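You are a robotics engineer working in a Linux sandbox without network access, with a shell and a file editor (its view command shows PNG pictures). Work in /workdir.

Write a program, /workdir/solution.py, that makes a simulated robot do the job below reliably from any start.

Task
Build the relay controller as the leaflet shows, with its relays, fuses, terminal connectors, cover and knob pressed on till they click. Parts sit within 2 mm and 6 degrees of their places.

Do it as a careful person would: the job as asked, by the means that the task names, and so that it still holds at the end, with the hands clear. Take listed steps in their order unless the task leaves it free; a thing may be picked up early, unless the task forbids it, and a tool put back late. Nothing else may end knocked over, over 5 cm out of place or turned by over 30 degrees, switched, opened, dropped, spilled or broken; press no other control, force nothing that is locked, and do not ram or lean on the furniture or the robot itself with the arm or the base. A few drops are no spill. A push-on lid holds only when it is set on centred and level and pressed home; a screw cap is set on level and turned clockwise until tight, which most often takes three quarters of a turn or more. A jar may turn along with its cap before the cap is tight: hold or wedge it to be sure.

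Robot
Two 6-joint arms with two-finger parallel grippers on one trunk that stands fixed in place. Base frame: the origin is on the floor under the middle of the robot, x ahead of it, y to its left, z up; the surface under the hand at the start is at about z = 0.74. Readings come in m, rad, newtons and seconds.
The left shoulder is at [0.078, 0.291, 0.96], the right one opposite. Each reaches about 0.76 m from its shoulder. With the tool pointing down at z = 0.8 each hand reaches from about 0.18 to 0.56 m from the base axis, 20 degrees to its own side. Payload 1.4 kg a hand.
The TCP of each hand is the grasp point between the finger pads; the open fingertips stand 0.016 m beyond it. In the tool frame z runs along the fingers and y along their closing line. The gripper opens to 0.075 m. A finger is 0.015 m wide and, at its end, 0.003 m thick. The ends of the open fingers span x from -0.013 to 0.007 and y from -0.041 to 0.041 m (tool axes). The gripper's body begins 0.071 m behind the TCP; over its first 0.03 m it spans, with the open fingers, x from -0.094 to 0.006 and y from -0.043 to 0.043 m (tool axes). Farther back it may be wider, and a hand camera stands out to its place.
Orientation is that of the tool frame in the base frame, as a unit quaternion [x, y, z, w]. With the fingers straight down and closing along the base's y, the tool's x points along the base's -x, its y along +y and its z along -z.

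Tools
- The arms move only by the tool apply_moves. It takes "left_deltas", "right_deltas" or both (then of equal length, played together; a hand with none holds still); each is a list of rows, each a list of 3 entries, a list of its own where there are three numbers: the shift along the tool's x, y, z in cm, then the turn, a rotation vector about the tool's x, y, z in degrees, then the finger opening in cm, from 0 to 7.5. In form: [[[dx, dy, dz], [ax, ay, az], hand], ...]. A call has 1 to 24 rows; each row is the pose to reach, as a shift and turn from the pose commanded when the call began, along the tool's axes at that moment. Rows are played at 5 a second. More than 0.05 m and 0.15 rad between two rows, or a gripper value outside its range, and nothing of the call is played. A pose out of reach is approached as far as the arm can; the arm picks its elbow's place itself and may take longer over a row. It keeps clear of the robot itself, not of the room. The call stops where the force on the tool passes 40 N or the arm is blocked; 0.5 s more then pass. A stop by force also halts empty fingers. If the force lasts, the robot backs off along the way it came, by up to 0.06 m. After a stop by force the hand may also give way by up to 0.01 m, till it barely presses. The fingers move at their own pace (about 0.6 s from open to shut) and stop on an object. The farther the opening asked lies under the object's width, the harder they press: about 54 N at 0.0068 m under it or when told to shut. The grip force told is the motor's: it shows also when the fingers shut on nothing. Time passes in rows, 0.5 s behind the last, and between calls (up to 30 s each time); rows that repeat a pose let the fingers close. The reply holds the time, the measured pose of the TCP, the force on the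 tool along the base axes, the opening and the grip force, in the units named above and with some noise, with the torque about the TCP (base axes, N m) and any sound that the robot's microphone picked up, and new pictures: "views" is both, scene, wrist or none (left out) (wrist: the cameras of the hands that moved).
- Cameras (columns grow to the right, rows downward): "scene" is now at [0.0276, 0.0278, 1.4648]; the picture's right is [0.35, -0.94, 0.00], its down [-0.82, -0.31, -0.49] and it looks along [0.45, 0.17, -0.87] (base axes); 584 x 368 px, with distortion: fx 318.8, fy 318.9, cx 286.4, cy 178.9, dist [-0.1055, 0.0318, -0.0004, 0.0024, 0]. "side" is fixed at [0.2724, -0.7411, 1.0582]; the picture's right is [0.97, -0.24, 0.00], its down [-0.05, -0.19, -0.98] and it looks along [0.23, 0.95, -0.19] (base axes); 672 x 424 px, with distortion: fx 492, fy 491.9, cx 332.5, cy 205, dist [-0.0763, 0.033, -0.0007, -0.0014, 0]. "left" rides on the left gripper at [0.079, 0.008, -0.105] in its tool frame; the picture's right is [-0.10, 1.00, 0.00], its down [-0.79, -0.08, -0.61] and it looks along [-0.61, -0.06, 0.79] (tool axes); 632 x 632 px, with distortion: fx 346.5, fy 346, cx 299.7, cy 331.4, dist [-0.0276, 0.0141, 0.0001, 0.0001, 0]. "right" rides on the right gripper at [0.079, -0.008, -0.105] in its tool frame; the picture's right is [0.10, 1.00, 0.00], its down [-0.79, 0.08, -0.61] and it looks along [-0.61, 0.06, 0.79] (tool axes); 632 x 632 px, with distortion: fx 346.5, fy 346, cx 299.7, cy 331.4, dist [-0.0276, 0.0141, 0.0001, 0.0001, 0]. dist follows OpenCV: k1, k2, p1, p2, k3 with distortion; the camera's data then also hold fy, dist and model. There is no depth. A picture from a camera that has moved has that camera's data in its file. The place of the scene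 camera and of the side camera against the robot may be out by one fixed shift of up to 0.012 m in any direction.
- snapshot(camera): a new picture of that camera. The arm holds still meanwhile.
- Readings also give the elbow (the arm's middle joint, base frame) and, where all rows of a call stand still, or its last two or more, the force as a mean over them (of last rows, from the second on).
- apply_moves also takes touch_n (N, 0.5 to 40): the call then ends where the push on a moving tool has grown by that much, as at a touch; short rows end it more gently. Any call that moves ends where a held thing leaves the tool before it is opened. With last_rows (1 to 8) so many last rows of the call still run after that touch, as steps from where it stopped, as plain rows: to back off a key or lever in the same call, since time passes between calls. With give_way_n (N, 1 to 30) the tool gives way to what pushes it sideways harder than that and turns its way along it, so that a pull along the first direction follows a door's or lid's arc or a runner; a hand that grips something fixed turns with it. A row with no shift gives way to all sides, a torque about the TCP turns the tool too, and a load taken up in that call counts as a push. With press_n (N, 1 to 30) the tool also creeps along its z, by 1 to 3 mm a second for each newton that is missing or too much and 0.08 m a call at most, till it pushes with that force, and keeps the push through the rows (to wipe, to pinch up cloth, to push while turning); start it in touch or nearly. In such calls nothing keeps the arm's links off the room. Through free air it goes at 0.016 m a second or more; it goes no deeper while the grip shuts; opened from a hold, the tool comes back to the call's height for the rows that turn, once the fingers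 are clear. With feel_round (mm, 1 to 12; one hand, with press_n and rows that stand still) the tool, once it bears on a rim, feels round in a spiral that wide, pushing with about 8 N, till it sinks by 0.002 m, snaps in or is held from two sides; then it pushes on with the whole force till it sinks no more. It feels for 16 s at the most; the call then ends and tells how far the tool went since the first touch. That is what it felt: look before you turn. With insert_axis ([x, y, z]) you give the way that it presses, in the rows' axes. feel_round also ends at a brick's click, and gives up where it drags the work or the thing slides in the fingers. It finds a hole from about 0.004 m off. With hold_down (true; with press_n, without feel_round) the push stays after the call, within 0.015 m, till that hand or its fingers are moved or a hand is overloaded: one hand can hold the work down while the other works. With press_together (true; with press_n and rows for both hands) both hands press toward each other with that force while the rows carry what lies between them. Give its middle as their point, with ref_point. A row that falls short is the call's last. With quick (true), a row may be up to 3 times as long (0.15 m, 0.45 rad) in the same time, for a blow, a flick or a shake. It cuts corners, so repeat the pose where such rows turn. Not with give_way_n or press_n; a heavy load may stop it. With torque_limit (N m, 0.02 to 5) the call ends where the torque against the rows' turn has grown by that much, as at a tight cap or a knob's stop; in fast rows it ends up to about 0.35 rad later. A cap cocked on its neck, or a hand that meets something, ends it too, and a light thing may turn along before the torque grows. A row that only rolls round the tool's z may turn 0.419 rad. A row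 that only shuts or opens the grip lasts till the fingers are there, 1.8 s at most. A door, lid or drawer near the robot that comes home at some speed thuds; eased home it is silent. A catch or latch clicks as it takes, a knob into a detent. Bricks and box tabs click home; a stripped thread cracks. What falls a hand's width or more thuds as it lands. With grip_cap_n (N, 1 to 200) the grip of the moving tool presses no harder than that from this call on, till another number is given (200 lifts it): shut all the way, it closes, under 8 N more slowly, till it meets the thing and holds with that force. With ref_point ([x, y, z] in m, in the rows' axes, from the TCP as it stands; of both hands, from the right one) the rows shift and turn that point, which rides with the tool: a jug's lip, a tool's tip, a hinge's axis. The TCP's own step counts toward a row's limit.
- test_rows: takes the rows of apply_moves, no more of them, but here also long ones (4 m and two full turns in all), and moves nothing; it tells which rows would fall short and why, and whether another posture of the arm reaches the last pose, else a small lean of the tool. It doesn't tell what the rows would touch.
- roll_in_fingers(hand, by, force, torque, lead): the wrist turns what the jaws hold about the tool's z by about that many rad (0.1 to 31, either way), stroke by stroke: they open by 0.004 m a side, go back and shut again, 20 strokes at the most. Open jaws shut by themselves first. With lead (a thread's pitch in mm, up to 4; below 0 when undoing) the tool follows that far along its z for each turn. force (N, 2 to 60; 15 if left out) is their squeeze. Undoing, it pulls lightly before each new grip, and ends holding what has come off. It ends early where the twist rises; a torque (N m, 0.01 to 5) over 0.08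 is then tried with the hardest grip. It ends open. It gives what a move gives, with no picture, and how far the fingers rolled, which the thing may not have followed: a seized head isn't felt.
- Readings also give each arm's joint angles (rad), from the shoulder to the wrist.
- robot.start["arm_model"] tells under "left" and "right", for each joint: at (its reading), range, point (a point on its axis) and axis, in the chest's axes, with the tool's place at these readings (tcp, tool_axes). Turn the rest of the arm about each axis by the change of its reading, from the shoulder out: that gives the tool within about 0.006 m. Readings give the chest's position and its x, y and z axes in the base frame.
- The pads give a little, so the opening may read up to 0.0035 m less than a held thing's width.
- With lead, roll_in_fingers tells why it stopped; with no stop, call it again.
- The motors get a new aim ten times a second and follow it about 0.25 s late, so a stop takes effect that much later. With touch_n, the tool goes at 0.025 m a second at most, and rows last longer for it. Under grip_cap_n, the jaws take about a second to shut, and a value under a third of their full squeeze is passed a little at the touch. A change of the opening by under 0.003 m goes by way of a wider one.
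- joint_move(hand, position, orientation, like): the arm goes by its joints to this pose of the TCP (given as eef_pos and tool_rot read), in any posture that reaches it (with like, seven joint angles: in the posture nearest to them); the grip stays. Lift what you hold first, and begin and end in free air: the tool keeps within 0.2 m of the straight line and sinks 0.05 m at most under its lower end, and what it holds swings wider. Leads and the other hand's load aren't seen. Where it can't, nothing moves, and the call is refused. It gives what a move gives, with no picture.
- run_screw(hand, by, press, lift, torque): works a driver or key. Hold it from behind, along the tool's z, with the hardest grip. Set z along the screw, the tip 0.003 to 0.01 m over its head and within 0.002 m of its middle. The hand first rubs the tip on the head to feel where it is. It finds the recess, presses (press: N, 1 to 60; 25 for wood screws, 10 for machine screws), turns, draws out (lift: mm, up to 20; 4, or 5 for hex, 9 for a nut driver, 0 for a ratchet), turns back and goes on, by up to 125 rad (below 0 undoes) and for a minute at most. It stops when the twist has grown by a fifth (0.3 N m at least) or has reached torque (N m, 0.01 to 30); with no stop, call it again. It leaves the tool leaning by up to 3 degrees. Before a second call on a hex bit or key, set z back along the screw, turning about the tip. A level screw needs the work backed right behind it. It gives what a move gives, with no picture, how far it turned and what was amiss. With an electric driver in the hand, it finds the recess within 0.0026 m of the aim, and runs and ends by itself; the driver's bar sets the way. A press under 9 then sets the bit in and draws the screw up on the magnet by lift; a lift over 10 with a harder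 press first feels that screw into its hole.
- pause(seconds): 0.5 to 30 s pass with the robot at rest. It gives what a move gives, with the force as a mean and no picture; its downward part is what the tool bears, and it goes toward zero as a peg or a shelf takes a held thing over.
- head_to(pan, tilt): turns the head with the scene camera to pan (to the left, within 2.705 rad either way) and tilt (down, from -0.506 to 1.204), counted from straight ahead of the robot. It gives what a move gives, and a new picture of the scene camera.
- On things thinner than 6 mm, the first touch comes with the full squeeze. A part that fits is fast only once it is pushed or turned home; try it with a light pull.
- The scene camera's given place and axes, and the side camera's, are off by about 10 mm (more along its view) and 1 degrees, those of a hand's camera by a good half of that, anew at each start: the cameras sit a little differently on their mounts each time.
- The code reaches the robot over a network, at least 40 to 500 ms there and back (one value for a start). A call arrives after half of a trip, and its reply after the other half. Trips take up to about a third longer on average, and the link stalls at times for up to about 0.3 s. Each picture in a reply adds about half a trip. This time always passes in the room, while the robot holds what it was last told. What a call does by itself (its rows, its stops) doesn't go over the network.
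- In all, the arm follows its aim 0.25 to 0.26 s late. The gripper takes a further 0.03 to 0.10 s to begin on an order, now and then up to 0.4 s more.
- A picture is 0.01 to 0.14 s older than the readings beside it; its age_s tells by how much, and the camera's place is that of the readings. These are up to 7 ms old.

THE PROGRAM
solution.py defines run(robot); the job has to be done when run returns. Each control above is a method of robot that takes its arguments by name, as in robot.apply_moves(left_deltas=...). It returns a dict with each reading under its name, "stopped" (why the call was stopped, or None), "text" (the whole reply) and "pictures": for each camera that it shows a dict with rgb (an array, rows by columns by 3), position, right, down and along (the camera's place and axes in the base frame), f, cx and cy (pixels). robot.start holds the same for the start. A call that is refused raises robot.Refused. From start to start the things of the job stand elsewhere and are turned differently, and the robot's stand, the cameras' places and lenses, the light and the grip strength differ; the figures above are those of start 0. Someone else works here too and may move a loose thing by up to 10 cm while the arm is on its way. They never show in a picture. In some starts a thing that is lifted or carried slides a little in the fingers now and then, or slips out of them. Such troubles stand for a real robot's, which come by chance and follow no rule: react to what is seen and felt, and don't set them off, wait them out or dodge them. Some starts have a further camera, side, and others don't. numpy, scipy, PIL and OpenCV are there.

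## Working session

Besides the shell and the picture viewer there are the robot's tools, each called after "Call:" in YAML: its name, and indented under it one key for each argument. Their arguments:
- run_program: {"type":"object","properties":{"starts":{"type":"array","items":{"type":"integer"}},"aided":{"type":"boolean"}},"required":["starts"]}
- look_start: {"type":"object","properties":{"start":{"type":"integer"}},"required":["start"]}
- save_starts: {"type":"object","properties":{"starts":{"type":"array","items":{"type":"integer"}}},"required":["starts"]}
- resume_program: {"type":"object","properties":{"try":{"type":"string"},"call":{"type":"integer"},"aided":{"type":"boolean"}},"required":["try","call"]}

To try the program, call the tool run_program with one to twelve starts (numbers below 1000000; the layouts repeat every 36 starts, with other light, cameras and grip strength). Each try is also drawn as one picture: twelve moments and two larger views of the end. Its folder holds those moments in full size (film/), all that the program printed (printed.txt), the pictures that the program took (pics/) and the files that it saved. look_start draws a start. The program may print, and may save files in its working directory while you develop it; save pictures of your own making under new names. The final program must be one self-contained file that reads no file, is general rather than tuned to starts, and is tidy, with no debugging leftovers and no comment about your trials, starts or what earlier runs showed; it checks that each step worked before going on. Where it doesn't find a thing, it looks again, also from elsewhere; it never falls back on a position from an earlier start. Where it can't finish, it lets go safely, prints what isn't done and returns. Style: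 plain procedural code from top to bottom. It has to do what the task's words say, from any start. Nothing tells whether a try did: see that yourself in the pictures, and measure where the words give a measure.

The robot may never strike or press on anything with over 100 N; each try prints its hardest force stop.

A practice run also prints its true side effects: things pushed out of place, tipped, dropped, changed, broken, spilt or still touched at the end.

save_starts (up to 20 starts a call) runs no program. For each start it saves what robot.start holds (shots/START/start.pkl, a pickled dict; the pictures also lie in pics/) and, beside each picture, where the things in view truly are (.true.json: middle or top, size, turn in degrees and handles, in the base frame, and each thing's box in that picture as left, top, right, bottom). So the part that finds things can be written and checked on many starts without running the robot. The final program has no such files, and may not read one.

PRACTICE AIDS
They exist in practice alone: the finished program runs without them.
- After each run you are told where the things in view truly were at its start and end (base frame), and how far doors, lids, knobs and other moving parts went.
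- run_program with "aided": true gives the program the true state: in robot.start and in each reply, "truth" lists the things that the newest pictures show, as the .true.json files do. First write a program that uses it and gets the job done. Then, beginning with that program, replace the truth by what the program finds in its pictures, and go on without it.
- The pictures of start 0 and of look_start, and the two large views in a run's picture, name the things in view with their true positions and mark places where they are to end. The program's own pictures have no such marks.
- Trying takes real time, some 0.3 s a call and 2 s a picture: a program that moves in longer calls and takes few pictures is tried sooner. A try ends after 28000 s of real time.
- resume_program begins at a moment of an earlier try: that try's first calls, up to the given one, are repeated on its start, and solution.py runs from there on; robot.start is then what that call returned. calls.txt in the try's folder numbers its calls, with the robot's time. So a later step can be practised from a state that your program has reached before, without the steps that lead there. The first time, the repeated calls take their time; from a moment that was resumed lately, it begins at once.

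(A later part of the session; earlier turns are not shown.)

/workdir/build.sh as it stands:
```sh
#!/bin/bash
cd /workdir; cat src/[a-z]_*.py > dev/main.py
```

```bash
cd /workdir && sed -n 1,330p dev/main.py
```

```text
"""Builds the relay controller: board, relays, fuses, connectors, cover and knob.

Lengths are in mm, angles in degrees, and a pose is a 4 x 4 matrix in the base frame.
"""
from functools import cache

import cv2
import numpy as np
from numpy.linalg import inv, norm
from scipy.linalg import eigh
from scipy.optimize import least_squares
from scipy.spatial import ConvexHull
from scipy.spatial.transform import Rotation

X, Y, Z = 0, 1, 2
UP = np.array([0.0, 0.0, 1.0])
TABLE_Z = 740.0

link = {}     # the robot and its latest reply
arms = {}     # for each hand: its calibration, its finger opening and what it holds
things = []   # what is known to be on the table


# ---------------------------------------------------------------- geometry

def identities(shape):
    return np.tile(np.eye(4), tuple(shape) + (1, 1))


def shift(x, y, z):
    T = identities(np.broadcast(x, y, z).shape)
    T[..., 0, 3], T[..., 1, 3], T[..., 2, 3] = x, y, z
    return T


def turn(axis, degrees):
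    a = np.radians(degrees)
    i, j = (axis + 1) % 3, (axis + 2) % 3
    T = identities(np.shape(a))
    T[..., i, i] = T[..., j, j] = np.cos(a)
    T[..., j, i], T[..., i, j] = np.sin(a), -np.sin(a)
    return T


def frame(R, position):
    T = np.tile(np.eye(4), (*np.shape(R)[:-2], 1, 1))
    T[..., :3, :3], T[..., :3, 3] = R, position
    return T


def twist(v):
    """The pose for a shift and a rotation vector."""
    return frame(Rotation.from_rotvec(v[..., 3:], degrees=True).as_matrix(), v[..., :3])


def untwist(T):
    return np.r_[T[:3, 3], Rotation.from_matrix(T[:3, :3]).as_rotvec(degrees=True)]


def carry(T, points):
    """Points moved by a pose, or by each of several poses."""
    return np.asarray(points, float) @ np.swapaxes(T[..., :3, :3], -1, -2) + T[..., None, :3, 3]


def unit(v):
    return v / (norm(v, axis=-1, keepdims=True) + 1e-12)


def lattice(*axes):
    return np.stack(np.meshgrid(*axes, indexing="ij"), -1).reshape(-1, len(axes))


def spread(half, step):
    n = int(np.ceil(half / step))
    return np.arange(-n, n + 1) * float(step)


def heading(v):
    return np.degrees(np.arctan2(v[..., 1], v[..., 0]))


def slant(a, b):
    """The angle between two directions."""
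    return np.degrees(np.arccos(np.clip((unit(a) * unit(b)).sum(-1), -1, 1)))


# ---------------------------------------------------------------- the arms' joints

SIDE = {"left": 1, "right": -1}
DOWN = np.diag([-1.0, 1.0, -1.0, 1.0])
UPPER_ARM, FOREARM, FOREARM_BEND = 264.0, np.hypot(245, 60), np.degrees(np.arctan2(60, 245))
LOWEST = np.array([-148.0, -88, 31, -82, 6, -117])
HIGHEST = np.array([68.0, 118, 175, 84, 174, 117])
STIFFNESS = np.array([80.0, 80, 80, 10, 10, 10])   # N m per rad


def shoulder(hand):
    return np.array([60.0, 300.0 * SIDE[hand], 960.0])


def forward(hand, q):
    """The tool's pose for joint angles."""
    s, q = SIDE[hand], np.moveaxis(q, -1, 0)
    return (shift(*shoulder(hand)) @ turn(Z, -s * q[0]) @ shift(20, 0, 0) @ turn(Y, q[1])
            @ shift(0, 0, UPPER_ARM) @ turn(Y, q[2]) @ shift(-60, 0, 245) @ turn(Y, q[3] - 180)
            @ shift(0, 0, -74) @ turn(X, s * (q[4] - 90)) @ turn(Z, s * q[5])
            @ shift(-44, 0, -166.5) @ DOWN)


def inverse(hand, T):
    """The joint angles for a tool's pose; beyond reach the elbow comes out straight."""
    s = SIDE[hand]
    wrist = (T @ np.array([-44, 0, -166.5, 1]))[..., :3] - shoulder(hand)
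    swing = heading(wrist)
    local = turn(Z, -swing) @ T
    pitch = np.arctan2(local[..., 0, 2], -local[..., 2, 2])
    lean = np.degrees(np.arcsin(np.clip(local[..., 1, 2], -1, 1)))
    out = np.hypot(wrist[..., 0], wrist[..., 1]) - 20 - 74 * np.sin(pitch)
    rise = wrist[..., 2] + 74 * np.cos(pitch)
    bend = np.arccos(np.clip((out ** 2 + rise ** 2 - UPPER_ARM ** 2 - FOREARM ** 2)
                             / (2 * UPPER_ARM * FOREARM), -1, 1))
    upper = np.degrees(np.arctan2(out, rise)
                       - np.arctan2(FOREARM * np.sin(bend), UPPER_ARM + FOREARM * np.cos(bend)))
    elbow, pitch = np.degrees(bend) + FOREARM_BEND, np.degrees(pitch)
    roll = heading((turn(X, -lean) @ turn(Y, pitch) @ local @ DOWN)[..., :2, 0])
    return np.stack([-s * swing, upper, elbow, 180 - pitch - upper - elbow, 90 + s * lean, s * roll], -1)


def pointing(yaw, pitch=0.0, lean=0.0):
    """The tool turned down, its camera facing along yaw and its fingers pitched that way."""
    return turn(Z, yaw) @ turn(Y, -np.asarray(pitch)) @ turn(X, lean) @ DOWN


def leeway(hand, T):
    """How many degrees the joints have to spare at a pose; less where the hand nears the trunk or the upper arm."""
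    q = inverse(hand, T) - arms[hand]["offset"]
    balls = carry(forward(hand, q), [(-32, 0, -23), (-44, 0, -120), (53, 0, -211), (88, 0, -115)])
    from_trunk = (norm(np.maximum(np.abs(balls) - (130, 380, 950), 0), axis=-1) - (93, 111, 27, 52)).min(-1)
    elbow = q[..., 2]
    limits = [(elbow - LOWEST[2]) / 2, 71 + 0.2 * elbow - q[..., 3], 148 + q[..., 1] - elbow, from_trunk / 2]
    return np.min([np.minimum(q - LOWEST, HIGHEST - q).min(-1), *limits], axis=0)

# ---------------------------------------------------------------- shapes
# A shape is a union of convex solids, each given by its corners and its colour.

TABLE = np.array([150.0, 125.0, 102.0])
PCB, SOCKET, SLOT = (44, 96, 79), (40, 44, 47), (8, 10, 14)
SHELL, WHITE, NAVY, STEEL = (201, 200, 195), (208, 210, 212), (52, 74, 103), (150, 152, 152)
BLUE, GREEN, ORANGE, GREY = (50, 98, 178), (76, 153, 98), (215, 123, 50), (158, 162, 168)
YELLOW, RED, BLACK, FINGER = (222, 196, 36), (204, 52, 38), (34, 35, 37), (60, 60, 60)


def block(xs, ys, zs, colour, edged=True):
    return lattice(xs, ys, zs).astype(float), colour, edged


def slab(x, y, half_x, half_y, zs, colour, edged=True):
    return block((x - half_x, x + half_x), (y - half_y, y + half_y), zs, colour, edged)


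def patch(x, y, half_x, half_y, z, colour):
    return slab(x, y, half_x, half_y, (z, z + 0.05), colour)


def drum(x, radii, zs, colour, sides=20):
    angles = np.arange(sides) * 2 * np.pi / sides
    return np.array([(x + r * np.cos(a), r * np.sin(a), z) for r, z in zip(radii, zs) for a in angles]), colour, True


def well(x, y, half_x, half_y, wall, height, colour):
    return [solid for s in (-1, 1) for solid in (
        slab(x + s * (half_x - wall / 2), y, wall / 2, half_y, (0, height), colour),
        slab(x, y + s * (half_y - wall / 2), half_x - wall, wall / 2, (0, height), colour))]


def wall(axis, inner, bevel, outer, span, zs):
    """A wall of the housing that faces along an axis, with a lead-in at its inner top edge."""
    low, knee, top = zs
    section = [(inner, low), (inner, knee), (bevel, top), (outer, top), (outer, low)]
    return np.array([(a, b, z) if axis == X else (b, a, z) for a, z in section for b in span], float), SHELL, True


def shape_of(solids, pitch=1.0):
    """Faces for casting rays, and points along the edges for fitting."""
    faces, points, directions = [], [], []
    for corners, _, edged in solids:
        planes = ConvexHull(corners).equations
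        on = np.abs(corners @ planes[:, :3].T + planes[:, 3]) < 1e-6
        distinct = np.unique(on, axis=1, return_index=True)[1]
        on = on[:, distinct].astype(int)
        faces.append(planes[distinct])
        for a, b in zip(*np.nonzero(np.triu(on @ on.T >= 2, 1) * edged)):
            edge = corners[b] - corners[a]
            count = int(norm(edge) / pitch + 0.4)
            points += [corners[a] + edge * (k + 0.5) / count for k in range(count)]
            directions += [unit(edge)] * count
    corners = np.vstack([solid[0] for solid in solids])
    return dict(solids=solids, faces=faces, points=np.array(points), directions=np.array(directions),
                corners=corners, low=corners.min(0), high=corners.max(0))


def board_solids():
    solids = [slab(0, 0, 80, 50, (-1.6, 0), PCB), patch(-74, -35, 4.1, 4.1, 0, YELLOW),
              slab(-12, 37.2, 7, 7, (0, 0.6), SOCKET), slab(63, 0, 7.9, 7.9, (0, 10.7), STEEL),
              drum(63, (2.9, 2.9), (10.7, 53.5), BLACK, 12)]
    for x in (-66, -45, -24, -3):
        solids += well(x, 0, 9.8, 17.2, 1.3, 10.7, SOCKET) + [slab(x, 0, 8.5, 15.9, (0, 6.9), SOCKET, False)]
        solids += [patch(x, y, half, 0.8, 6.9, SLOT) for y, half in ((-10, 2.9), (-3, 2.9), (10, 4.9))]
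    for x, colour in ((20, YELLOW), (37, RED)):
        solids += well(x, 0, 7.3, 17.2, 1.3, 12.6, SOCKET) + [slab(x, 0, 6, 15.9, (0, 8.9), SOCKET, False)]
        solids += [patch(x, y, 0.8, 4.45, 8.9, SLOT) for y in (-8, 8)] + [patch(x, -20.9, 4.7, 2.6, 0, colour)]
    for x, y, half, colour in ((-46, -41, 12.75, GREEN), (0, -41, 12.75, GREEN), (46, -41, 12.75, GREEN),
                               (-46, 41, 7.75, ORANGE), (30, 41, 17.8, GREY)):
        solids += well(x, y, half, 6.65, 2.4, 7.7, colour)
    return solids


def housing_solids():
    solids = [slab(0, 0, 80, 50, (0, 4), (165, 165, 162), False), patch(-85.8, -41, 2.85, 9.7, 16, YELLOW)]
    for s in (-1, 1):
        solids += [wall(X, s * 80.1, s * 82, s * 90, (-54, 54), (0, 14.1, 16)),
                   wall(Y, s * 50.1, s * 52, s * 54, (-80.1, 80.1), (0, 14.1, 16)),
                   wall(X, s * 85.1, s * 87.1, s * 90, (-27.2, 27.2), (16, 20, 22))]
        solids += [wall(Y, t * 27.2, t * 29.2, t * 31.3, (s * 81, s * 90), (16, 20, 22)) for t in (-1, 1)]
        solids += [slab(0, s * y, 80, 1.5, (4, 8.9), SHELL) for y in (15, 44)]
    return solids


def cover_solids():
    return [slab(0, 0, 85, 27, (0, 36.5), WHITE), patch(-26.4, 0, 53.4, 20.55, 36.5, NAVY),
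            drum(63, (4.55, 4.55), (36.5, 36.55), BLACK, 12), patch(0, 0, 82.4, 24.4, -0.05, STEEL)]


def relay_solids():
    pins = [slab(0, y, half, 0.6, (0, 6), STEEL) for y, half in ((-10, 2.3), (-3, 2.3), (10, 4.4))]
    return [slab(0, 0, 6.88, 14.4, (6, 31.8), BLUE), patch(0, -9.55, 4, 2.55, 32, RED)] + pins


def fuse_solids(colour):
    return [slab(0, 0, 4.35, 14.4, (8, 29), colour)] + [slab(0, y, 0.4, 4.1, (0, 8), STEEL) for y in (-8, 8)]


def connector_solids(poles, colour):
    half = 1.4 + 2.52 * poles
    holes = [block((x - 1.5, x + 1.5), (-6.95, -6.9), (12.5, 18.5), BLACK)
             for x in 5.1 * (np.arange(poles) - (poles - 1) / 2)]
    return [slab(0, 0, half, 6.9, (7, 24), colour), slab(0, 0, half - 1.35, 4, (0, 7), colour),
            patch(0, -4.7, half - 1, 1.5, 24.2, WHITE)] + holes


# Sections through a finger: its z, the x of its front and back, its thickness, the relief of its back.
FINGER_SECTIONS = np.array([(16, 4.57, -2, 3.3, 1), (13.8, 5.97, -4.76, 2.78, 0), (1.1, 5.84, -16.66, 5.07, 0),
                            (-15.7, 5.84, -31.76, 8.34, 1), (-42, 6, -60, 24, 2)])


def finger_solids(gap):
    solids = []
    for s in (-1, 1):
        rings = [[(front, s * (gap / 2 + relief), z), (front, s * (gap / 2 + thick), z),
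                  (back, s * (gap / 2 + relief), z)]
                 for z, front, back, thick, relief in FINGER_SECTIONS]
        solids += [(np.array(rings[i] + rings[i + 1]), FINGER, i < 3) for i in range(4)]
    return solids


PALM = block((-94, 12), (-62, 62), (-103, -58), FINGER, False)
SHAPES = {
    "housing": shape_of(housing_solids(), 2.5),
    "board": shape_of(board_solids(), 2.0),
    "cover": shape_of(cover_solids(), 2.0),
    "tray": shape_of([slab(0, 0, 105, 90, (0, 13), WHITE)], 2.5),
    "relay": shape_of(relay_solids()),
    "yellow fuse": shape_of(fuse_solids(YELLOW)),
    "red fuse": shape_of(fuse_solids(RED)),
    "green connector": shape_of(connector_solids(4, GREEN)),
    "orange connector": shape_of(connector_solids(2, ORANGE)),
    "grey connector": shape_of(connector_solids(6, GREY)),
    "knob": shape_of([drum(0, (11.2, 9.8), (0, 16), BLACK)]),
}

RESTS = np.array([np.eye(4), turn(Y, 90), turn(Y, -90), turn(X, 90), turn(X, -90), turn(X, 180)])


def rest_of(pose):
    """The one of the plain attitudes that a pose is nearest to."""
    return RESTS[(RESTS[:, 2, :3] @ pose[2, :3]).argmax()]

# ---------------------------------------------------------------- pictures

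def tint(rgb):
    """Colours as red-green, yellow-blue and a lightly weighted brightness."""
    r, g, b = np.moveaxis(np.log(np.maximum(rgb, 0) + 25.0), -1, 0)
    return np.stack([r - g, (r + g) / 2 - b, 0.15 * (r + g + b)], -1).astype(np.float32)


def lit(paint, normal):
    """A paint's colour on a face: upright faces are darker and lack the sheen of those that look up."""
    upward = np.maximum(np.asarray(normal)[..., 2:], -0.2)
    return np.maximum(np.array(paint) - 22 * (1 - upward), 5) * (0.56 + 0.44 * upward)


def likeness(tints, expected, width):
    return np.exp(-0.5 * (((tints - expected) / width) ** 2).sum(-1))


def table_likeness(tints):
    return likeness(tints, tint(TABLE), np.float32([0.06, 0.09, 0.4]))


def table_colour(rgb):
    """The table's colour in a picture, whatever the camera's cast; its usual brown if too little of it shows."""
    pixels = rgb[::4, ::4].reshape(-1, 3) + 1
    pixels = pixels[pixels[:, 0] > 40]
    hues = np.log(pixels[:, :2] / pixels[:, 1:])
    plain, pale = (((hues > (least, 0.02)) & (hues < (0.36, 0.42))).all(1) for least in (0.08, 0.02))
    brown = plain if plain.sum() > 500 else pale
    for _ in range(3):
        if brown.sum() > 200:
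            brown = (np.abs(hues - np.median(hues[brown], 0)) < (0.06, 0.1)).all(1)
    return np.median(pixels[brown], 0) if brown.sum() > 200 else TABLE


def balanced(rgb):
    """The picture with its colours scaled so that the table has its usual brown; burnt-out parts stay white."""
    rgb = rgb.astype(np.float32)
    image = rgb * (TABLE / table_colour(rgb)).astype(np.float32)
    burnt = np.clip((rgb.min(-1, keepdims=True) - 215) / 25, 0, 1)
    return image + burnt * (image.max(-1, keepdims=True) - image)
```

```bash
cd /workdir && cat src/k_hands.py
```

```text
# ---------------------------------------------------------------- travelling

FINGERTIP = np.array([1.3, 0, 16])   # in the tool's frame


def radial(hand, points):
    """The heading of points from an arm's shoulder, and their distance from it."""
    out = (points - shoulder(hand))[..., :2]
    return heading(out), norm(out, axis=-1)


def too_low(hand, poses):
    """How far a hand with its load would have to rise from each pose to pass safely over the things on the table."""
    load = arms[hand]["load"]
    points = [(0, 0, 16), *lattice([-96, 9], [-66, 66], [-60]), *lattice([101], [-26, 26], [-101])]
    if load:
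        points += list(carry(inv(load["grip"]), load["shape"]["corners"] - (0, 0, 15 * (load["kind"] in LARGE))))
    tops = [carry(thing["pose"], thing["shape"]["corners"])[:, 2].max() for thing in things if thing["kind"] in LARGE]
    return np.maximum(0, max([TABLE_Z + 72, *tops]) + 10 - carry(poses, points)[..., 2].min(-1))


def way_up(hand, pose):
    """Poses that lead from one near the table to a safe height, and then in from the leaflet."""
    bearing, distance = radial(hand, pose[:3, 3])
    inward = np.arange(0, 200, 4)[:, None] * -turn(Z, bearing)[:2, 0]
    raised = shift(*inward.T, too_low(hand, pose)) @ pose
    first, easy = ((leeway(hand, raised) > spare).argmax() for spare in (1, 6))
    return [raised[first], raised[int(np.clip((distance - 520) / 4, max(first, easy * (easy < 10)), len(raised) - 1))]]


def travel(hand, goal, gap=None):
    """Takes a hand to a safe height over a pose, the other hand having made way; false if it was stopped."""
    for other in SIDE:
        if other != hand:
            park(other)
    arms[hand]["parked"] = False
    return fly(hand, goal, gap)


def fly(hand, goal, gap=None):
    here, (up, out), (down, back) = tool(hand), way_up(hand, tool(hand)), way_up(hand, goal)
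    rise, path = straight(here, up), []
    if up[2, 3] > here[2, 3] + 20:
        rise = straight(here, shift(0, 0, 16) @ here, 9) + straight(shift(0, 0, 16) @ here, up) + [up]
    if norm((here - goal)[:2, 3]) > 40 or slant(here[:3, :3].T, goal[:3, :3].T).max() > 20:
        path += straight(up, out) * int(norm(up - out) > 1)
        arc = np.array(sweep(hand, out, back))
        arc[:, 2, 3] += too_low(hand, arc)
        path += list(arc) + [back] * 3
    else:
        path += straight(up, down) + [down] * 3
    if gap in (None, arms[hand]["gap"]) or up[2, 3] < here[2, 3] + 5:
        arrived = play(hand, rise + path, gap)
    else:
        arrived = play(hand, rise) and drive(hand, inverse(hand, np.array(path)), gap)
    return arrived and (path[-1] is down or norm(back - down) < 1 or move(hand, down))


def park(hand):
    if not arms[hand]["parked"]:
        arms[hand]["parked"] = fly(hand, shift(110, 555 * SIDE[hand], 1000) @ pointing(79 * SIDE[hand]), 75)


def viewpoint(hand, target, postures, distance):
    """The first pose in reach, of some rolls, pitches and outward tilts, from which the camera sees a target."""
    roll, pitch, outward = np.transpose(postures)
    poses = turn(Z, radial(hand, target)[0]) @ turn(Y, -outward) @ pointing(roll, pitch)
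    poses[:, :3, 3] = target - poses[:, :3, :3] @ carry(arms[hand]["eye"], [distance * unit(np.array([0, -0.3, 1]))])[0]
    poses[:, 2, 3] += too_low(hand, poses)
    usable = (leeway(hand, poses) > 5) & (room(relief(), poses, gripper_points(75)) == len(MARGINS) - 1)
    return poses[usable.argmax()] if usable.any() else None


def look_at(hand, target, postures, distance):
    """A picture of a place on the table from a hand's camera, or None."""
    pose = viewpoint(hand, target, postures, distance)
    if pose is None or not travel(hand, pose, 75):
        return None
    settle(hand, pose, 12)
    return look(hand)


# ---------------------------------------------------------------- getting ready

HEAD_POSES = [(0.15, 0.9), (0.5, 0.85), (-0.25, 0.95)]
CALIBRATION_POSTURES = [(0, 0), (0, 28), (-45, 15), (-90, 0), (-90, -25), (45, -10), (90, 0), (90, 25)]


def survey(number=0):
    for hand in SIDE:
        park(hand)
    return overview(*HEAD_POSES[number % len(HEAD_POSES)])


def find_all_large():
    """Finds the tray, the board, the cover and the housing with the head's camera; gives those sightings."""
    sightings = []
    for number in range(len(HEAD_POSES)):
        view = survey(number)
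        find_leaflet(view)
        for kind in ("tray", "board", "cover", "housing"):
            result = None if known(kind) else find_large(view, kind)
            if result:
                things.append(dict(kind=kind, shape=SHAPES[kind], pose=levelled(kind, result["pose"]), upset=False))
                sightings.append(sighting(view, things[-1], result))
        find_leaflet(view)
        if all(known(kind) for kind in LARGE):
            break
    if not all(known(kind) for kind in ("board", "cover", "housing")):
        raise RuntimeError("the housing, the board or the cover is not to be seen")
    return sightings


def look_at_marks(hand, marks, number):
    """A picture of one of the large things in one of the calibration postures, or None if none is in reach."""
    for outward in (0, 15, 30, 45):
        posture = [(*CALIBRATION_POSTURES[number], outward)]
        in_reach = [mark["pose"][:3, 3] for mark in marks
                    if viewpoint(hand, mark["pose"][:3, 3], posture, 290) is not None]
        if in_reach:
            return look_at(hand, in_reach[-1 if number == 1 else number % len(in_reach)], posture, 290)
    return None


def calibrate(sightings):
    """Looks at the large things in many postures, to learn where the hands and cameras truly are."""
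    for hand in SIDE:
        count = 0
        marks = [thing for thing in things if thing["kind"] in LARGE]
        marks.sort(key=lambda thing: radial(hand, thing["pose"][:3, 3])[1])
        for number in range(len(CALIBRATION_POSTURES)):
            view = look_at_marks(hand, marks, number)
            for mark in marks if view else []:
                shown = in_plain_sight(view, outskirts(mark), covered(view, view["screens"], 5)).mean() > 0.7
                if shown and norm(mark["pose"][:3, 3] - view["pose"][:3, 3]) < 430:
                    result = sight(view, mark, 35 if count < 3 else 14, True)
                    if result["share"] > 0.55:
                        sightings.append(sighting(view, mark, result))
                        count += 1
            if count and (number < 3 or number == len(CALIBRATION_POSTURES) - 1):
                solve_calibration(sightings)
        if count < 3 and hand == BUILDER:
            raise RuntimeError("the hand's camera does not make out the large parts")
    solve_calibration(sightings)


def get_ready():
    for hand in SIDE:
        park(hand)
        find_fingers(hand)
    calibrate(find_all_large())
    view = survey()
    find_leaflet(view)
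    notice(view)


# ---------------------------------------------------------------- seeking, taking and setting down

def look_near(thing, number):
    """A near picture of a thing, from another side for each number and at times with the other hand, or None."""
    target, distance = middle_of(thing), 290 if thing["kind"] in LARGE else 195
    steep = lattice([0], [12, 25, 0, -15], [0])
    able = [hand for hand in SIDE if viewpoint(hand, target, steep, distance) is not None]
    first = thing.get("taker") or (BUILDER if BUILDER in able and radial(BUILDER, target)[1] < 575 else None)
    hands = sorted(SIDE, key=lambda hand: (hand != first, radial(hand, target)[1]))
    if number % 4 > 1 and hands[1] in able:
        hands.reverse()
    postures = lattice(np.roll([0, 40, -40], -number), [12, 25, 38, 0, -15], [0])
    view = look_at(hands[0], target, postures, distance)
    return view or look_at(hands[0], target, postures, 340) or look_at(hands[1], target, postures, 300)


def inspect(thing, number=0):
    """Looks at a thing from near; true if it is there, and then its pose is exact."""
    target, view = middle_of(thing), look_near(thing, number)
    seen = notice(view) if view else []
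    for other in seen:
        if other["kind"] in PAINTS and (other is thing or not other["sure"]) and norm(middle_of(other) - target) < 85:
            other["sure"] = examine(view, other)
    if thing["kind"] == "housing" and thing["shape"] is SHAPES["housing"] and view:
        mark = yellow_end(view, thing["pose"])
        thing["pose"] = thing["pose"] @ turn(Z, 180 * (mark < 0))
        if abs(mark) < 0.3:
            return False
    thing["missed"] = 0 if any(other is thing for other in seen) else thing.get("missed", 0) + 1
    if thing["missed"] > 2 and thing["kind"] in PAINTS:
        forget(thing)
    return not thing["missed"] and thing.get("sure", True)


def comb(kind):
    """Seeks a small part all over the table with the hands' cameras."""
    for y, x in lattice(np.arange(-150, 700, 200), [300, 500]):
        view = look_near(roughly(kind, (x, y)), 0) if on_table(np.array([(x, y)]), -50) and not known(kind) else None
        if view:
            notice(view)


def locate(kind):
    """A loose part of some kind, freshly seen from near; it is sought anew where it is not found."""
    for number in range(12):
        while link["fallen"]:
            retrieve(link["fallen"].pop())
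        candidates = sorted(known(kind), key=lambda thing: (-thing.get("handled", 0), thing.get("doubts", 0),
                                                            radial(BUILDER, middle_of(thing))[1]))
        if candidates and candidates[0].get("doubts", 0) < 2:
            thing, before = candidates[0], middle_of(candidates[0])
            failures = max(number, thing.get("doubts", 0)) + len(thing.get("tried", []))
            if inspect(thing, failures) and norm(middle_of(thing) - before) < 40:
                thing["doubts"] = 0
                return thing
            thing.update(doubts=thing.get("doubts", 0) + 1, handled=0)
            continue
        view = survey(number + number // 3)
        notice(view)
        if kind in PAINTS and not known(kind) and number % 3:
            (comb if number % 3 == 1 else retrieve)(kind)
        for thing in candidates:
            thing["doubts"] = 0
            result = find_large(view, kind) if kind in LARGE else None
            if result:
                thing["pose"] = levelled(kind, result["pose"])
    raise RuntimeError(f"the {kind} is not to be found")


def refit(view, shape, pose, firmness, others, reach):
    """Fits a body that may lie some mm off its expected pose, in its plane of freedom."""
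    results = [fit(view, shape, pose, firmness, others, (6, 4, 3, 2))]
    if results[0]["share"] < 0.62:
        spreads, axes = np.linalg.eigh(inv(firmness))
        offsets = lattice(*[np.linspace(-reach, reach, 9)] * 3) * np.sqrt(spreads[3:]) @ axes[:, 3:].T
        trials = pose @ twist(offsets)
        results += [fit(view, shape, trial, firmness, others, (5, 3, 2), pose)
                    for trial in by_edges(view, shape, pose, trials, others, 2)]
    return max(results, key=lambda result: result["share"] + 0.06 * (result is results[0]))


def neighbours(thing):
    return bodies(other for other in things if other is not thing and (other.get("sure") or other["kind"] in LARGE)
                  and norm((outskirts(other) - middle_of(thing))[:, :2], axis=1).min() < 70)


def holds(hand):
    return opening(hand) > 2.5


def touch_tray(helper, tray, hand):
    """Sets the shut fingertips of a helping hand on the tray, clear of the other hand; gives that pose, or None."""
    x, y, yaw, pitch = lattice(spread(90, 10), spread(80, 20), np.arange(0, 360, 30), [0, 35, 48, -35]).T
    poses = shift(x, y, tray["shape"]["high"][2] + 2) @ pointing(yaw, pitch) @ shift(*-FINGERTIP)
    body = shape_of([block(*(np.array(box) + (-22, 22)), FINGER) for box in GRIPPER_BODY], 50)
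    things.append(dict(kind="hand", shape=body, pose=tool(hand)))
    cost = efforts(helper, relief(), tray["pose"][None], poses, np.zeros(len(poses), int))[0][0]
    away = (carry(tray["pose"] @ poses, [FINGERTIP]) - carry(things.pop()["pose"], [FINGERTIP]))[:, 0, :2]
    cost += np.where(away[:, 1] * SIDE[helper] > 50, norm(away, axis=1) / 1.5, np.inf)
    pose, arms[helper]["parked"] = tray["pose"] @ poses[cost.argmin()], False
    if not (np.isfinite(cost.min()) and fly(helper, pose, 0) and glide(helper, pose, (22, 9, 3))):
        return None
    land(helper, 3)
    return pose


def work_loose(hand, tray):
    """Rocks the load out of the tray while the other hand holds that down; false if it stays fast."""
    helper, = set(SIDE) - {hand}
    grip, hold, free = arms[hand]["load"]["grip"], touch_tray(helper, tray, hand), False
    start, arms[hand]["asked"] = tool(hand) @ inv(grip), inverse(hand, tool(hand))
    if hold is None:
        return False
    for stroke in range(24):
        if support(helper) < 14:
            arms[helper]["asked"] = inverse(helper, tool(helper))
            bear(helper, unloaded(helper, hold, FINGERTIP), -24 * UP, FINGERTIP, 8)
        bear(hand, start @ turn(X, 14 * (-1) ** stroke) @ grip, 7 * UP, FINGERTIP, 8)
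        free = (tool(hand) @ inv(grip) - start)[2, 3] > 14 and support(helper) >= 14
        if free:
            break
    bear(hand, shift(0, 0, 30 * free) @ start @ grip, 0 * UP, FINGERTIP)
    relax(helper, FINGERTIP)
    lift_clear(helper)
    return free


def take(thing, move):
    """Grips a thing as planned; false if it was not where it had been or was not caught."""
    hand, gap = move["hand"], move["width"] + 8 + min(10, 2 * move["margins"][0] - 2)
    stuck = may_stick(thing)
    looseness = (6, 3, 8, 0.25) if stuck else (3.5, 3, 3, 2 if thing.get("upset") else 0.25)
    thing.update(tried=thing.get("tried", []) + [move["grip"]], taker=hand, upset=thing["kind"] in LARGE)
    if not travel(hand, thing["pose"] @ move["grip"], gap):
        return False
    for near in (True, False):
        if near:
            glide(hand, thing["pose"] @ move["grip"], (40, 24))
        else:
            settle(hand, way_up(hand, thing["pose"] @ move["grip"])[0], 8)
        view = look(hand)
        firmness = slack(thing["pose"], UP, *looseness)
        result = refit(view, thing["shape"], thing["pose"], firmness, view["screens"] + neighbours(thing), 3)
        if result["share"] > 0.42 and norm((result["pose"] - thing["pose"])[:3, 3]) < 13:
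            break
    else:
        return False
    goal = result["pose"] @ move["grip"]
    if not glide(hand, goal, (13, 4, 0) if near else (40, 24, 13, 4, 0)):
        return False
    x, _, z, _, pitch, _ = untwist(inv(goal) @ tool(hand))
    set_fingers(hand, 0)
    if not holds(hand) or (move["goal"] is not None and abs(opening(hand) + 1.2 - move["width"]) > 3.5):
        set_fingers(hand, gap)
        return False
    forget(thing)
    thing.update(grip=move["grip"] @ shift(x, 0, z) @ turn(Y, pitch), handled=link["reply"]["clock"],
                 tried=[], taker=None, upset=thing["upset"] and thing["pose"][2, 2] < 0.7)
    arms[hand]["load"] = thing
    if stuck and not work_loose(hand, known("tray")[0]):
        things.append(let_go(hand, 10))
    return arms[hand]["load"] is not None


def lift_clear(hand, height=0):
    path = straight(tool(hand), shift(0, 0, max(32, height)) @ tool(hand), 9)
    play(hand, path + path[-1:])


def let_go(hand, slackness):
    """Opens the fingers a little and lifts them clear; the thing counts as lying where it was held."""
    thing, arms[hand]["load"] = arms[hand]["load"], None
    thing["pose"] = tool(hand) @ inv(thing["grip"])
    set_fingers(hand, opening(hand) + slackness)
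    top = carry(thing["pose"], thing["shape"]["solids"][0][0])[:, 2].max()
    lift_clear(hand, top + 12 - carry(tool(hand), [FINGERTIP])[0, 2])
    return thing


def mislay(thing):
    """Notes that a thing has come to lie somewhere near its pose, perhaps on something else."""
    if thing["kind"] in PAINTS:
        link["fallen"].append(thing["kind"])
    else:
        thing["upset"] = True
        things.append(thing)


def lost(hand):
    """Notes that a thing has left the fingers, somewhere on the way."""
    thing, arms[hand]["load"] = arms[hand]["load"], None
    thing["pose"] = levelled(thing["kind"], tool(hand) @ inv(thing["grip"]))
    mislay(thing)


def in_fingers(view, thing, looseness):
    """Where a load is expected in a picture, and how firmly; a fuse, seen from above, does not show its tilt."""
    pose = view["tool"] @ inv(thing["grip"])
    spin = 0.1 if family(thing["kind"]) == "fuse" else 3 * looseness
    return pose, slack(pose, view["tool"][:3, 1], 1.5 * looseness, spin, 0.5 * looseness, 0.8 * looseness)


def check_grip(hand, view, others, reach):
    """Measures how the load sits in the fingers, in which it may have slid."""
    thing = arms[hand]["load"]
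    result = refit(view, thing["shape"], *in_fingers(view, thing, 1), view["screens"] + others, reach)
    if result["share"] > 0.4:
        thing["grip"] = inv(result["pose"]) @ view["tool"]


def carry_to(hand, pose):
    """Brings the load over a pose; false if it was lost."""
    for _ in range(3):
        if not holds(hand) or travel(hand, pose @ arms[hand]["load"]["grip"]):
            break
    if not holds(hand):
        lost(hand)
    return holds(hand)


def set_down(hand, pose, margin=6):
    """Sets the load down on the table; false if it was lost on the way or if the place is taken."""
    thing = arms[hand]["load"]
    if not (carry_to(hand, pose) and glide(hand, pose @ thing["grip"], (25,))):
        return False
    check_grip(hand, look(hand), [], 3)
    if not glide(hand, pose @ thing["grip"], (10, 3)):
        return False
    land(hand, 2.5)
    let_go(hand, 8 + min(6, 2 * margin - 2))
    thing.update(pose=pose, sure=True)
    things.append(thing)
    return True


def steady_rests(part):
    return RESTS[1:3] if family(part["kind"]) == "fuse" else RESTS[:1]


def set_aside_load(hand):
    """Sets what a hand holds, if anything, down at a free place."""
    part = arms[hand]["load"]
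    if part is None:
        return
    layers = relief()
    places = free_places(part, layers, steady_rests(part))
    cost = efforts(hand, layers, places, part["grip"][None], np.array([round(opening(hand))]))[0][:, 0]
    while arms[hand]["load"]:
        if not np.isfinite(cost).any():
            raise RuntimeError(f"there is no room to set the {part['kind']} down")
        set_down(hand, places[cost.argmin()])
        cost[norm((places - places[cost.argmin()])[:, :2, 3], axis=1) < 60] = np.inf


def transfer(move):
    """Sets the load down as planned, or else anywhere; true if it is at the planned place."""
    done = set_down(move["hand"], move["target"], move["margins"][1])
    set_aside_load(move["hand"])
    return done


def lift_off(part):
    """Takes a small part from a large thing and sets it on the table; true if it was caught."""
    things[:] = [thing for thing in things
                 if thing.get("sure", True) or norm((middle_of(thing) - middle_of(part))[:2]) > 25] + [part]
    places = free_places(part, relief(), steady_rests(part))
    move = plan(part, places, np.zeros(len(places)), False)
    caught = move is not None and take(part, move)
    forget(part)
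    if caught:
        transfer(move)
    return caught


def retrieve(kind):
    """Seeks a small part that has fallen, first on the table and then on the large things, and lifts it off them."""
    before, tried = [id(thing) for thing in known(kind)], []
    notice(survey())
    for carrier in [thing for each in LARGE for thing in known(each)]:
        for number in range(6):
            if any(inspect(thing) for thing in known(kind) if id(thing) not in before):
                return
            view = look_near(carrier, number)
            part = find_on(view, carrier, kind) if view and notice(view) else None
            if part is None and number >= 2:
                break
            if part:
                part["tried"] = tried
                if lift_off(part):
                    return
                tried = part["tried"]
```

```bash
cd /workdir && cat src/l_fit.py
```

```text
# ---------------------------------------------------------------- pressing parts home

# For each part: how far over its seat it may first touch, under what height it is pressed, under what height
# it stands safely in its guides, and the forces with which it is pressed.
FITS = {"board": (13, 3.5, 3.5, (14,)), "relay": (6, 5.25, 4.2, (17, 23, 28)), "fuse": (8, 7.1, 6.2, (18, 22)),
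        "connector": (6.2, 3, 2, (15, 22)), "cover": (13, 4, 4, (18, 26)), "knob": (10.5, 7, 7, (15, 24))}
LEVEL_LANDING = ("relay", "fuse", "connector")   # these come to rest at a known height when they miss
# Where a part is slid to find its seat: mm across the line between the fingers, and along it.
SEARCH = [(0, 0), (0, 0), (0.8, 0.1), (-0.8, -0.1), (0.3, 0.6), (-0.3, -0.6), (2, 0), (-2, 0.2), (3, -0.2), (-3, 0)]


def find_housing(view, housing, others):
    """Fits the housing with all that is in it; true if it was made out."""
    firmness = slack(housing["pose"], UP, 4, 2, 2, 1)
    result = refit(view, housing["shape"], housing["pose"], firmness, view["screens"] + others, 2.5)
    made_out = result["share"] > 0.45 and result["found"] > 50
    if made_out:
        housing["pose"] = result["pose"]
    return made_out


def misfit(seat, pose, shape):
    """How a part lies against its seat, in the housing's axes: its shift, its turn and its highest lift."""
    error = inv(shift(*seat[:3, 3])) @ pose @ inv(seat) @ shift(*seat[:3, 3])
    lift = (carry(pose, shape["corners"]) - carry(seat, shape["corners"]))[shape["corners"][:, 2] < 8.5, 2].max()
    return np.r_[error[:2, 3], 0], heading(error[:2, 0]), lift


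def held_misfit(hand, housing, seat):
    """Looks how the load lies against its seat; None if the housing is not made out."""
    view, part = look(hand), arms[hand]["load"]
    if not find_housing(view, housing, [(part["shape"], view["tool"] @ inv(part["grip"]))]):
        return None
    result = fit(view, part["shape"], *in_fingers(view, part, 0.5), view["screens"] + bodies([housing]), (3, 2))
    pose = inv(housing["pose"]) @ result["pose"]
    lift, touch = misfit(seat, pose, part["shape"])[2], FITS[family(part["kind"])][0]
    ray = (inv(housing["pose"]) @ view["pose"])[:3, 3] - carry(pose, [(0, 0, 28)])[0]
    if family(part["kind"]) in LEVEL_LANDING and part.get("misjudged") is None and 2.5 < lift < touch + 2.5:
        part["misjudged"] = touch - lift   # a camera tells distance less surely than direction
    return misfit(seat, shift(*ray / ray[2] * (part.get("misjudged") or 0)) @ pose, part["shape"])


def press(hand, housing, seat, aim, below):
    """Presses the load down; true if it clicks or sinks below some height over its seat."""
    part, clicks = arms[hand]["load"], link["clicks"]
    point = inv(part["grip"])[:3, 3]
    for force in FITS[family(part["kind"])][3]:
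        if not bear(hand, aim, -force * UP, point, 6) or link["clicks"] > clicks:
            break
    bear(hand, aim, -8 * UP, point, 3)
    seen = None if link["clicks"] > clicks else held_misfit(hand, housing, seat)
    return link["clicks"] > clicks or (seen is not None and seen[2] < below)


def hover(hand, housing, seat):
    """Brings the load just over its seat, a large one exactly so; gives the tool's pose, or None if it was stopped."""
    part = arms[hand]["load"]
    pose = housing["pose"] @ shift(0, 0, FITS[family(part["kind"])][0] + 2) @ seat @ part["grip"]
    for heights in ((19, 9, 3, 0), (9, 3, 0), (9, 3, 0)):
        if not glide(hand, pose, heights):
            return None
        seen = held_misfit(hand, housing, seat) if part["kind"] in LARGE else None
        if seen is None or not 0.7 < norm(seen[0]) < 8:
            break
        pose = shift(*(pose[:3, 3] - housing["pose"][:3, :3] @ seen[0])) @ turn(Z, -seen[1]) @ frame(pose[:3, :3], 0)
    return pose


def engage(hand, housing, seat):
    """Lands the load on its seat, slides it lightly till it enters and presses it down; true if it went in."""
    part, clicks = arms[hand]["load"], link["clicks"]
    touch, ready, safe, _ = FITS[family(part["kind"])]
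    point, along, part["misjudged"] = inv(part["grip"])[:3, 3], (seat @ part["grip"])[:3, 1], None
    attitude, push = hover(hand, housing, seat), 0.6 if part["kind"] in LARGE else 1.4
    if attitude is None:
        return False
    land(hand, 3)
    before, wanted, unmoved = None, None, 0
    for step in SEARCH + [None]:
        seen = held_misfit(hand, housing, seat) if holds(hand) and link["clicks"] == clicks else None
        if seen is None or norm(seen[0]) > 8 or seen[2] > touch + 8:
            return link["clicks"] > clicks
        offset, yaw, lift = seen
        if before is not None:
            push = np.clip(push + np.clip((1 + (wanted - offset) @ unit(wanted - before)) / 6, -0.35, 0.3), 0.3, 2.4)
            unmoved = unmoved + 1 if norm(offset - before) < 0.3 and norm(offset) < 2 else 0
        attitude = turn(Z, heading((tool(hand) @ inv(attitude))[:2, 0]) - yaw) @ attitude
        rest, before = unloaded(hand, attitude, point), None
        if (lift < ready and norm(offset) < 3.5) or unmoved == 3:
            if press(hand, housing, seat, shift(0, 0, -lift) @ rest, max(safe, lift - 0.7) if unmoved >= 3 else safe):
                return True
            rest = unloaded(hand, attitude, point)
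        if step is not None:
            before, wanted = offset, step[0] * np.cross(along, UP) + step[1] * along
            way = housing["pose"][:3, :3] @ (wanted - offset)
            bear(hand, rest, -UP, point, 2)
            bear(hand, shift(*way) @ rest, push * unit(way) - UP, point, 6)
            bear(hand, shift(*(way - 3 * UP)) @ rest, -7 * UP, point, 3)
    return unmoved > 5   # only its guides hold a part so fast


def seated_lift(hand, housing, part, seat):
    """How far a part that was let go stands over its seat, or None if it is not seen there."""
    view, pose = look(hand), housing["pose"] @ seat
    find_housing(view, housing, [(part["shape"], pose)])
    pose = housing["pose"] @ seat
    firmness, others = slack(pose, UP, 0.5, 1, 4, 1.5), view["screens"] + bodies([housing])
    results = [fit(view, part["shape"], shift(0, 0, lift) @ pose, firmness, others, (4, 3, 2)) for lift in (0, 3)]
    best = max(results, key=lambda result: result["share"])
    offset, _, lift = misfit(seat, inv(housing["pose"]) @ best["pose"], part["shape"])
    return lift if best["share"] > 0.35 and norm(offset) < 2 else None


def push_home(hand, housing, part, seat):
    """Presses on the top of a part with the shut fingertips till it clicks."""
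    clicks = link["clicks"]
    top = seat @ shift(0, 0, HANDLES.get(part["kind"], part["shape"]["solids"][0])[0][:, 2].max() + 2)
    grips = top @ pointing(np.array([0, 180])) @ shift(*-FINGERTIP)
    grip = grips[efforts(hand, relief(), housing["pose"][None], grips, np.zeros(2, int))[0].argmin()]
    if not (travel(hand, housing["pose"] @ grip, 0) and glide(hand, housing["pose"] @ grip, (22,))):
        return
    find_housing(look(hand), housing, [(part["shape"], housing["pose"] @ seat)])
    glide(hand, housing["pose"] @ grip, (9, 3))
    if land(hand, 3):
        aim = shift(0, 0, -1) @ unloaded(hand, housing["pose"] @ grip, FINGERTIP)
        for force in (22, 27, 32):
            if not bear(hand, aim, -force * UP, FINGERTIP, 7) or link["clicks"] > clicks:
                break
        relax(hand, FINGERTIP)
    lift_clear(hand)


def approach(hand, housing, seat):
    """Brings the load over its seat by way of a place where it and the housing show well; false if either is lost."""
    part = arms[hand]["load"]
    over = shift(0, 0, FITS[family(part["kind"])][0]) @ seat
    aside = np.array([-1, 1]) * (85 if part["kind"] in LARGE else 105)
    beside = housing["pose"] @ shift(0, aside - seat[1, 3], 48) @ seat
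    beside = beside[np.argmin(radial(hand, beside[:, :3, 3])[1] + 1000 * (leeway(hand, beside @ part["grip"]) < 3))]
    if not carry_to(hand, beside):
        return False
    settle(hand, way_up(hand, beside @ part["grip"])[0], 3)
    view = look(hand)
    check_grip(hand, view, bodies([housing]), 3)
    found = find_housing(view, housing, [(part["shape"], view["tool"] @ inv(part["grip"]))])
    if not carry_to(hand, housing["pose"] @ over):
        return False
    glide(hand, housing["pose"] @ over @ part["grip"], (22,))
    if part["kind"] != "board":
        view = look(hand)
        found = find_housing(view, housing, [(part["shape"], view["tool"] @ inv(part["grip"]))])
    return found


def make_sure(hand, housing, part, seat, clicks):
    """Lets a part go and, unless it has clicked, pushes it home; false if it lies loose. The board has no click."""
    let_go(hand, 10)
    for attempt in range(3):
        lift = seated_lift(hand, housing, part, seat)
        if link["clicks"] > clicks or (lift is not None and lift < 1.3 and (part["kind"] == "board" or attempt == 2)):
            housing["shape"] = joined(housing["shape"], part["shape"], seat)
            return True
        if attempt < 2:
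            push_home(hand, housing, part, seat)
    if lift is not None and part["kind"] in PAINTS:
        raise RuntimeError(f"the {part['kind']} does not go home")
    mislay(part)
    return False


def insert(hand, housing, seat):
    """Fits the load on its seat and presses it home; false if it is loose again."""
    part, clicks, went_in = arms[hand]["load"], link["clicks"], False
    for _ in range(2):
        if went_in or not approach(hand, housing, seat):
            break
        went_in = engage(hand, housing, seat)
        relax(hand, inv(part["grip"])[:3, 3])
    went_in = went_in and make_sure(hand, housing, part, seat, clicks)
    housing["pose"] = levelled("housing", housing["pose"])
    set_aside_load(hand)
    return went_in


# ---------------------------------------------------------------- the job

def clear_away(thing, site):
    """Moves a loose thing to a free place outside the work zone; one that cannot be moved is marked as fixed."""
    size = np.ptp(thing["shape"]["corners"], axis=0).max() / 2 + 20
    for attempt in range(5):
        if thing["kind"] in LARGE:
            locate(thing["kind"])
        elif not inspect(thing, attempt):
            if any(thing is other for other in things):
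                continue
            return
        places = free_places(thing, relief(), [rest_of(thing["pose"])],
                             lambda spots: distance_to_zone(site, np.c_[spots, 0 * spots[:, 0]][:, None]) > size)
        move = plan(thing, places, norm(places[:, :2, 3] - (330, 250), axis=1) / 30, False) if len(places) else None
        if move and take(thing, move) and transfer(move) and move["goal"] is not None:
            return
    thing["fixed"] = True


def in_the_way(site):
    return [thing for thing in things if thing["kind"] not in ("housing", "tray", "leaflet")
            and distance_to_zone(site, outskirts(thing)) == 0]


def crowding(part):
    """The loose things that lie close by a part."""
    reach = 45 + np.ptp(part["shape"]["corners"], axis=0).max() / 2
    return [other for other in things if other is not part and other["kind"] in (*PAINTS, "cover", "board")
            and norm((outskirts(other) - middle_of(part))[:, :2], axis=1).min() < reach]


def place_housing():
    """Sets the housing where the building hand reaches all of it with ease."""
    for attempt in range(20):
        housing = locate("housing")
        sites, costs = best_sites(housing)
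        stays = not housing["upset"] and site_costs(housing, housing["pose"][None])[0] < costs[0] + 20
        site = housing["pose"] if stays else sites[0]
        free = [not in_the_way(each) for each in sites]
        move = None if stays or not free[0] else plan(housing, sites[free], costs[free], False)
        blockers = in_the_way(site) or ([] if stays or move else crowding(housing))
        if blockers:
            clear_away(blockers[attempt % len(blockers)], site)
        elif move is None:
            return housing
        elif take(housing, move):
            transfer(move)
    return locate("housing")


def mount(kind, seats, housing):
    """Brings a part of some kind to the housing, gripping it anew as often as needed, and fits it."""
    for attempt in range(16):
        part = locate(kind)
        move = plan(part, housing["pose"] @ seats, np.zeros(len(seats)), True)
        if move is None:
            part.update(doubts=1, handled=0)
            blockers = in_the_way(housing["pose"]) or crowding(part)
            if blockers:
                clear_away(blockers[attempt % len(blockers)], housing["pose"])
        elif take(part, move):
            if move["goal"] is None:
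                transfer(move)
            elif insert(move["hand"], housing, seats[move["goal"]]):
                return
            elif not part["upset"]:
                locate("housing")
    raise RuntimeError(f"the {kind} could not be fitted")


def withdraw():
    for hand in SIDE:
        set_aside_load(hand)
        park(hand)


def run(robot):
    begin(robot)
    to_do = [task for step in STEPS for task in step]
    try:
        get_ready()
        housing = place_housing()
        while to_do:
            mount(*to_do[0], housing)
            print("fitted:", to_do.pop(0)[0])
    except (RuntimeError, ValueError, robot.Refused) as trouble:
        print(f"stopped because {trouble}; not fitted:", ", ".join(kind for kind, _ in to_do))
    try:
        withdraw()
    except (RuntimeError, ValueError, robot.Refused) as trouble:
        print("the hands are not withdrawn because", trouble)
```

```bash
cd /workdir && export OMP_NUM_THREADS=1 && python tools/wrapfmt.py src/*.py && ./build.sh && cp dev/main.py final_057.py && cp -r src src_057 && cp devsol.py solution.py && cat devsol.py
```

```text
import sys; sys.path.insert(0,'/workdir/dev')
import wrap
def run(robot): wrap.run(robot)
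```

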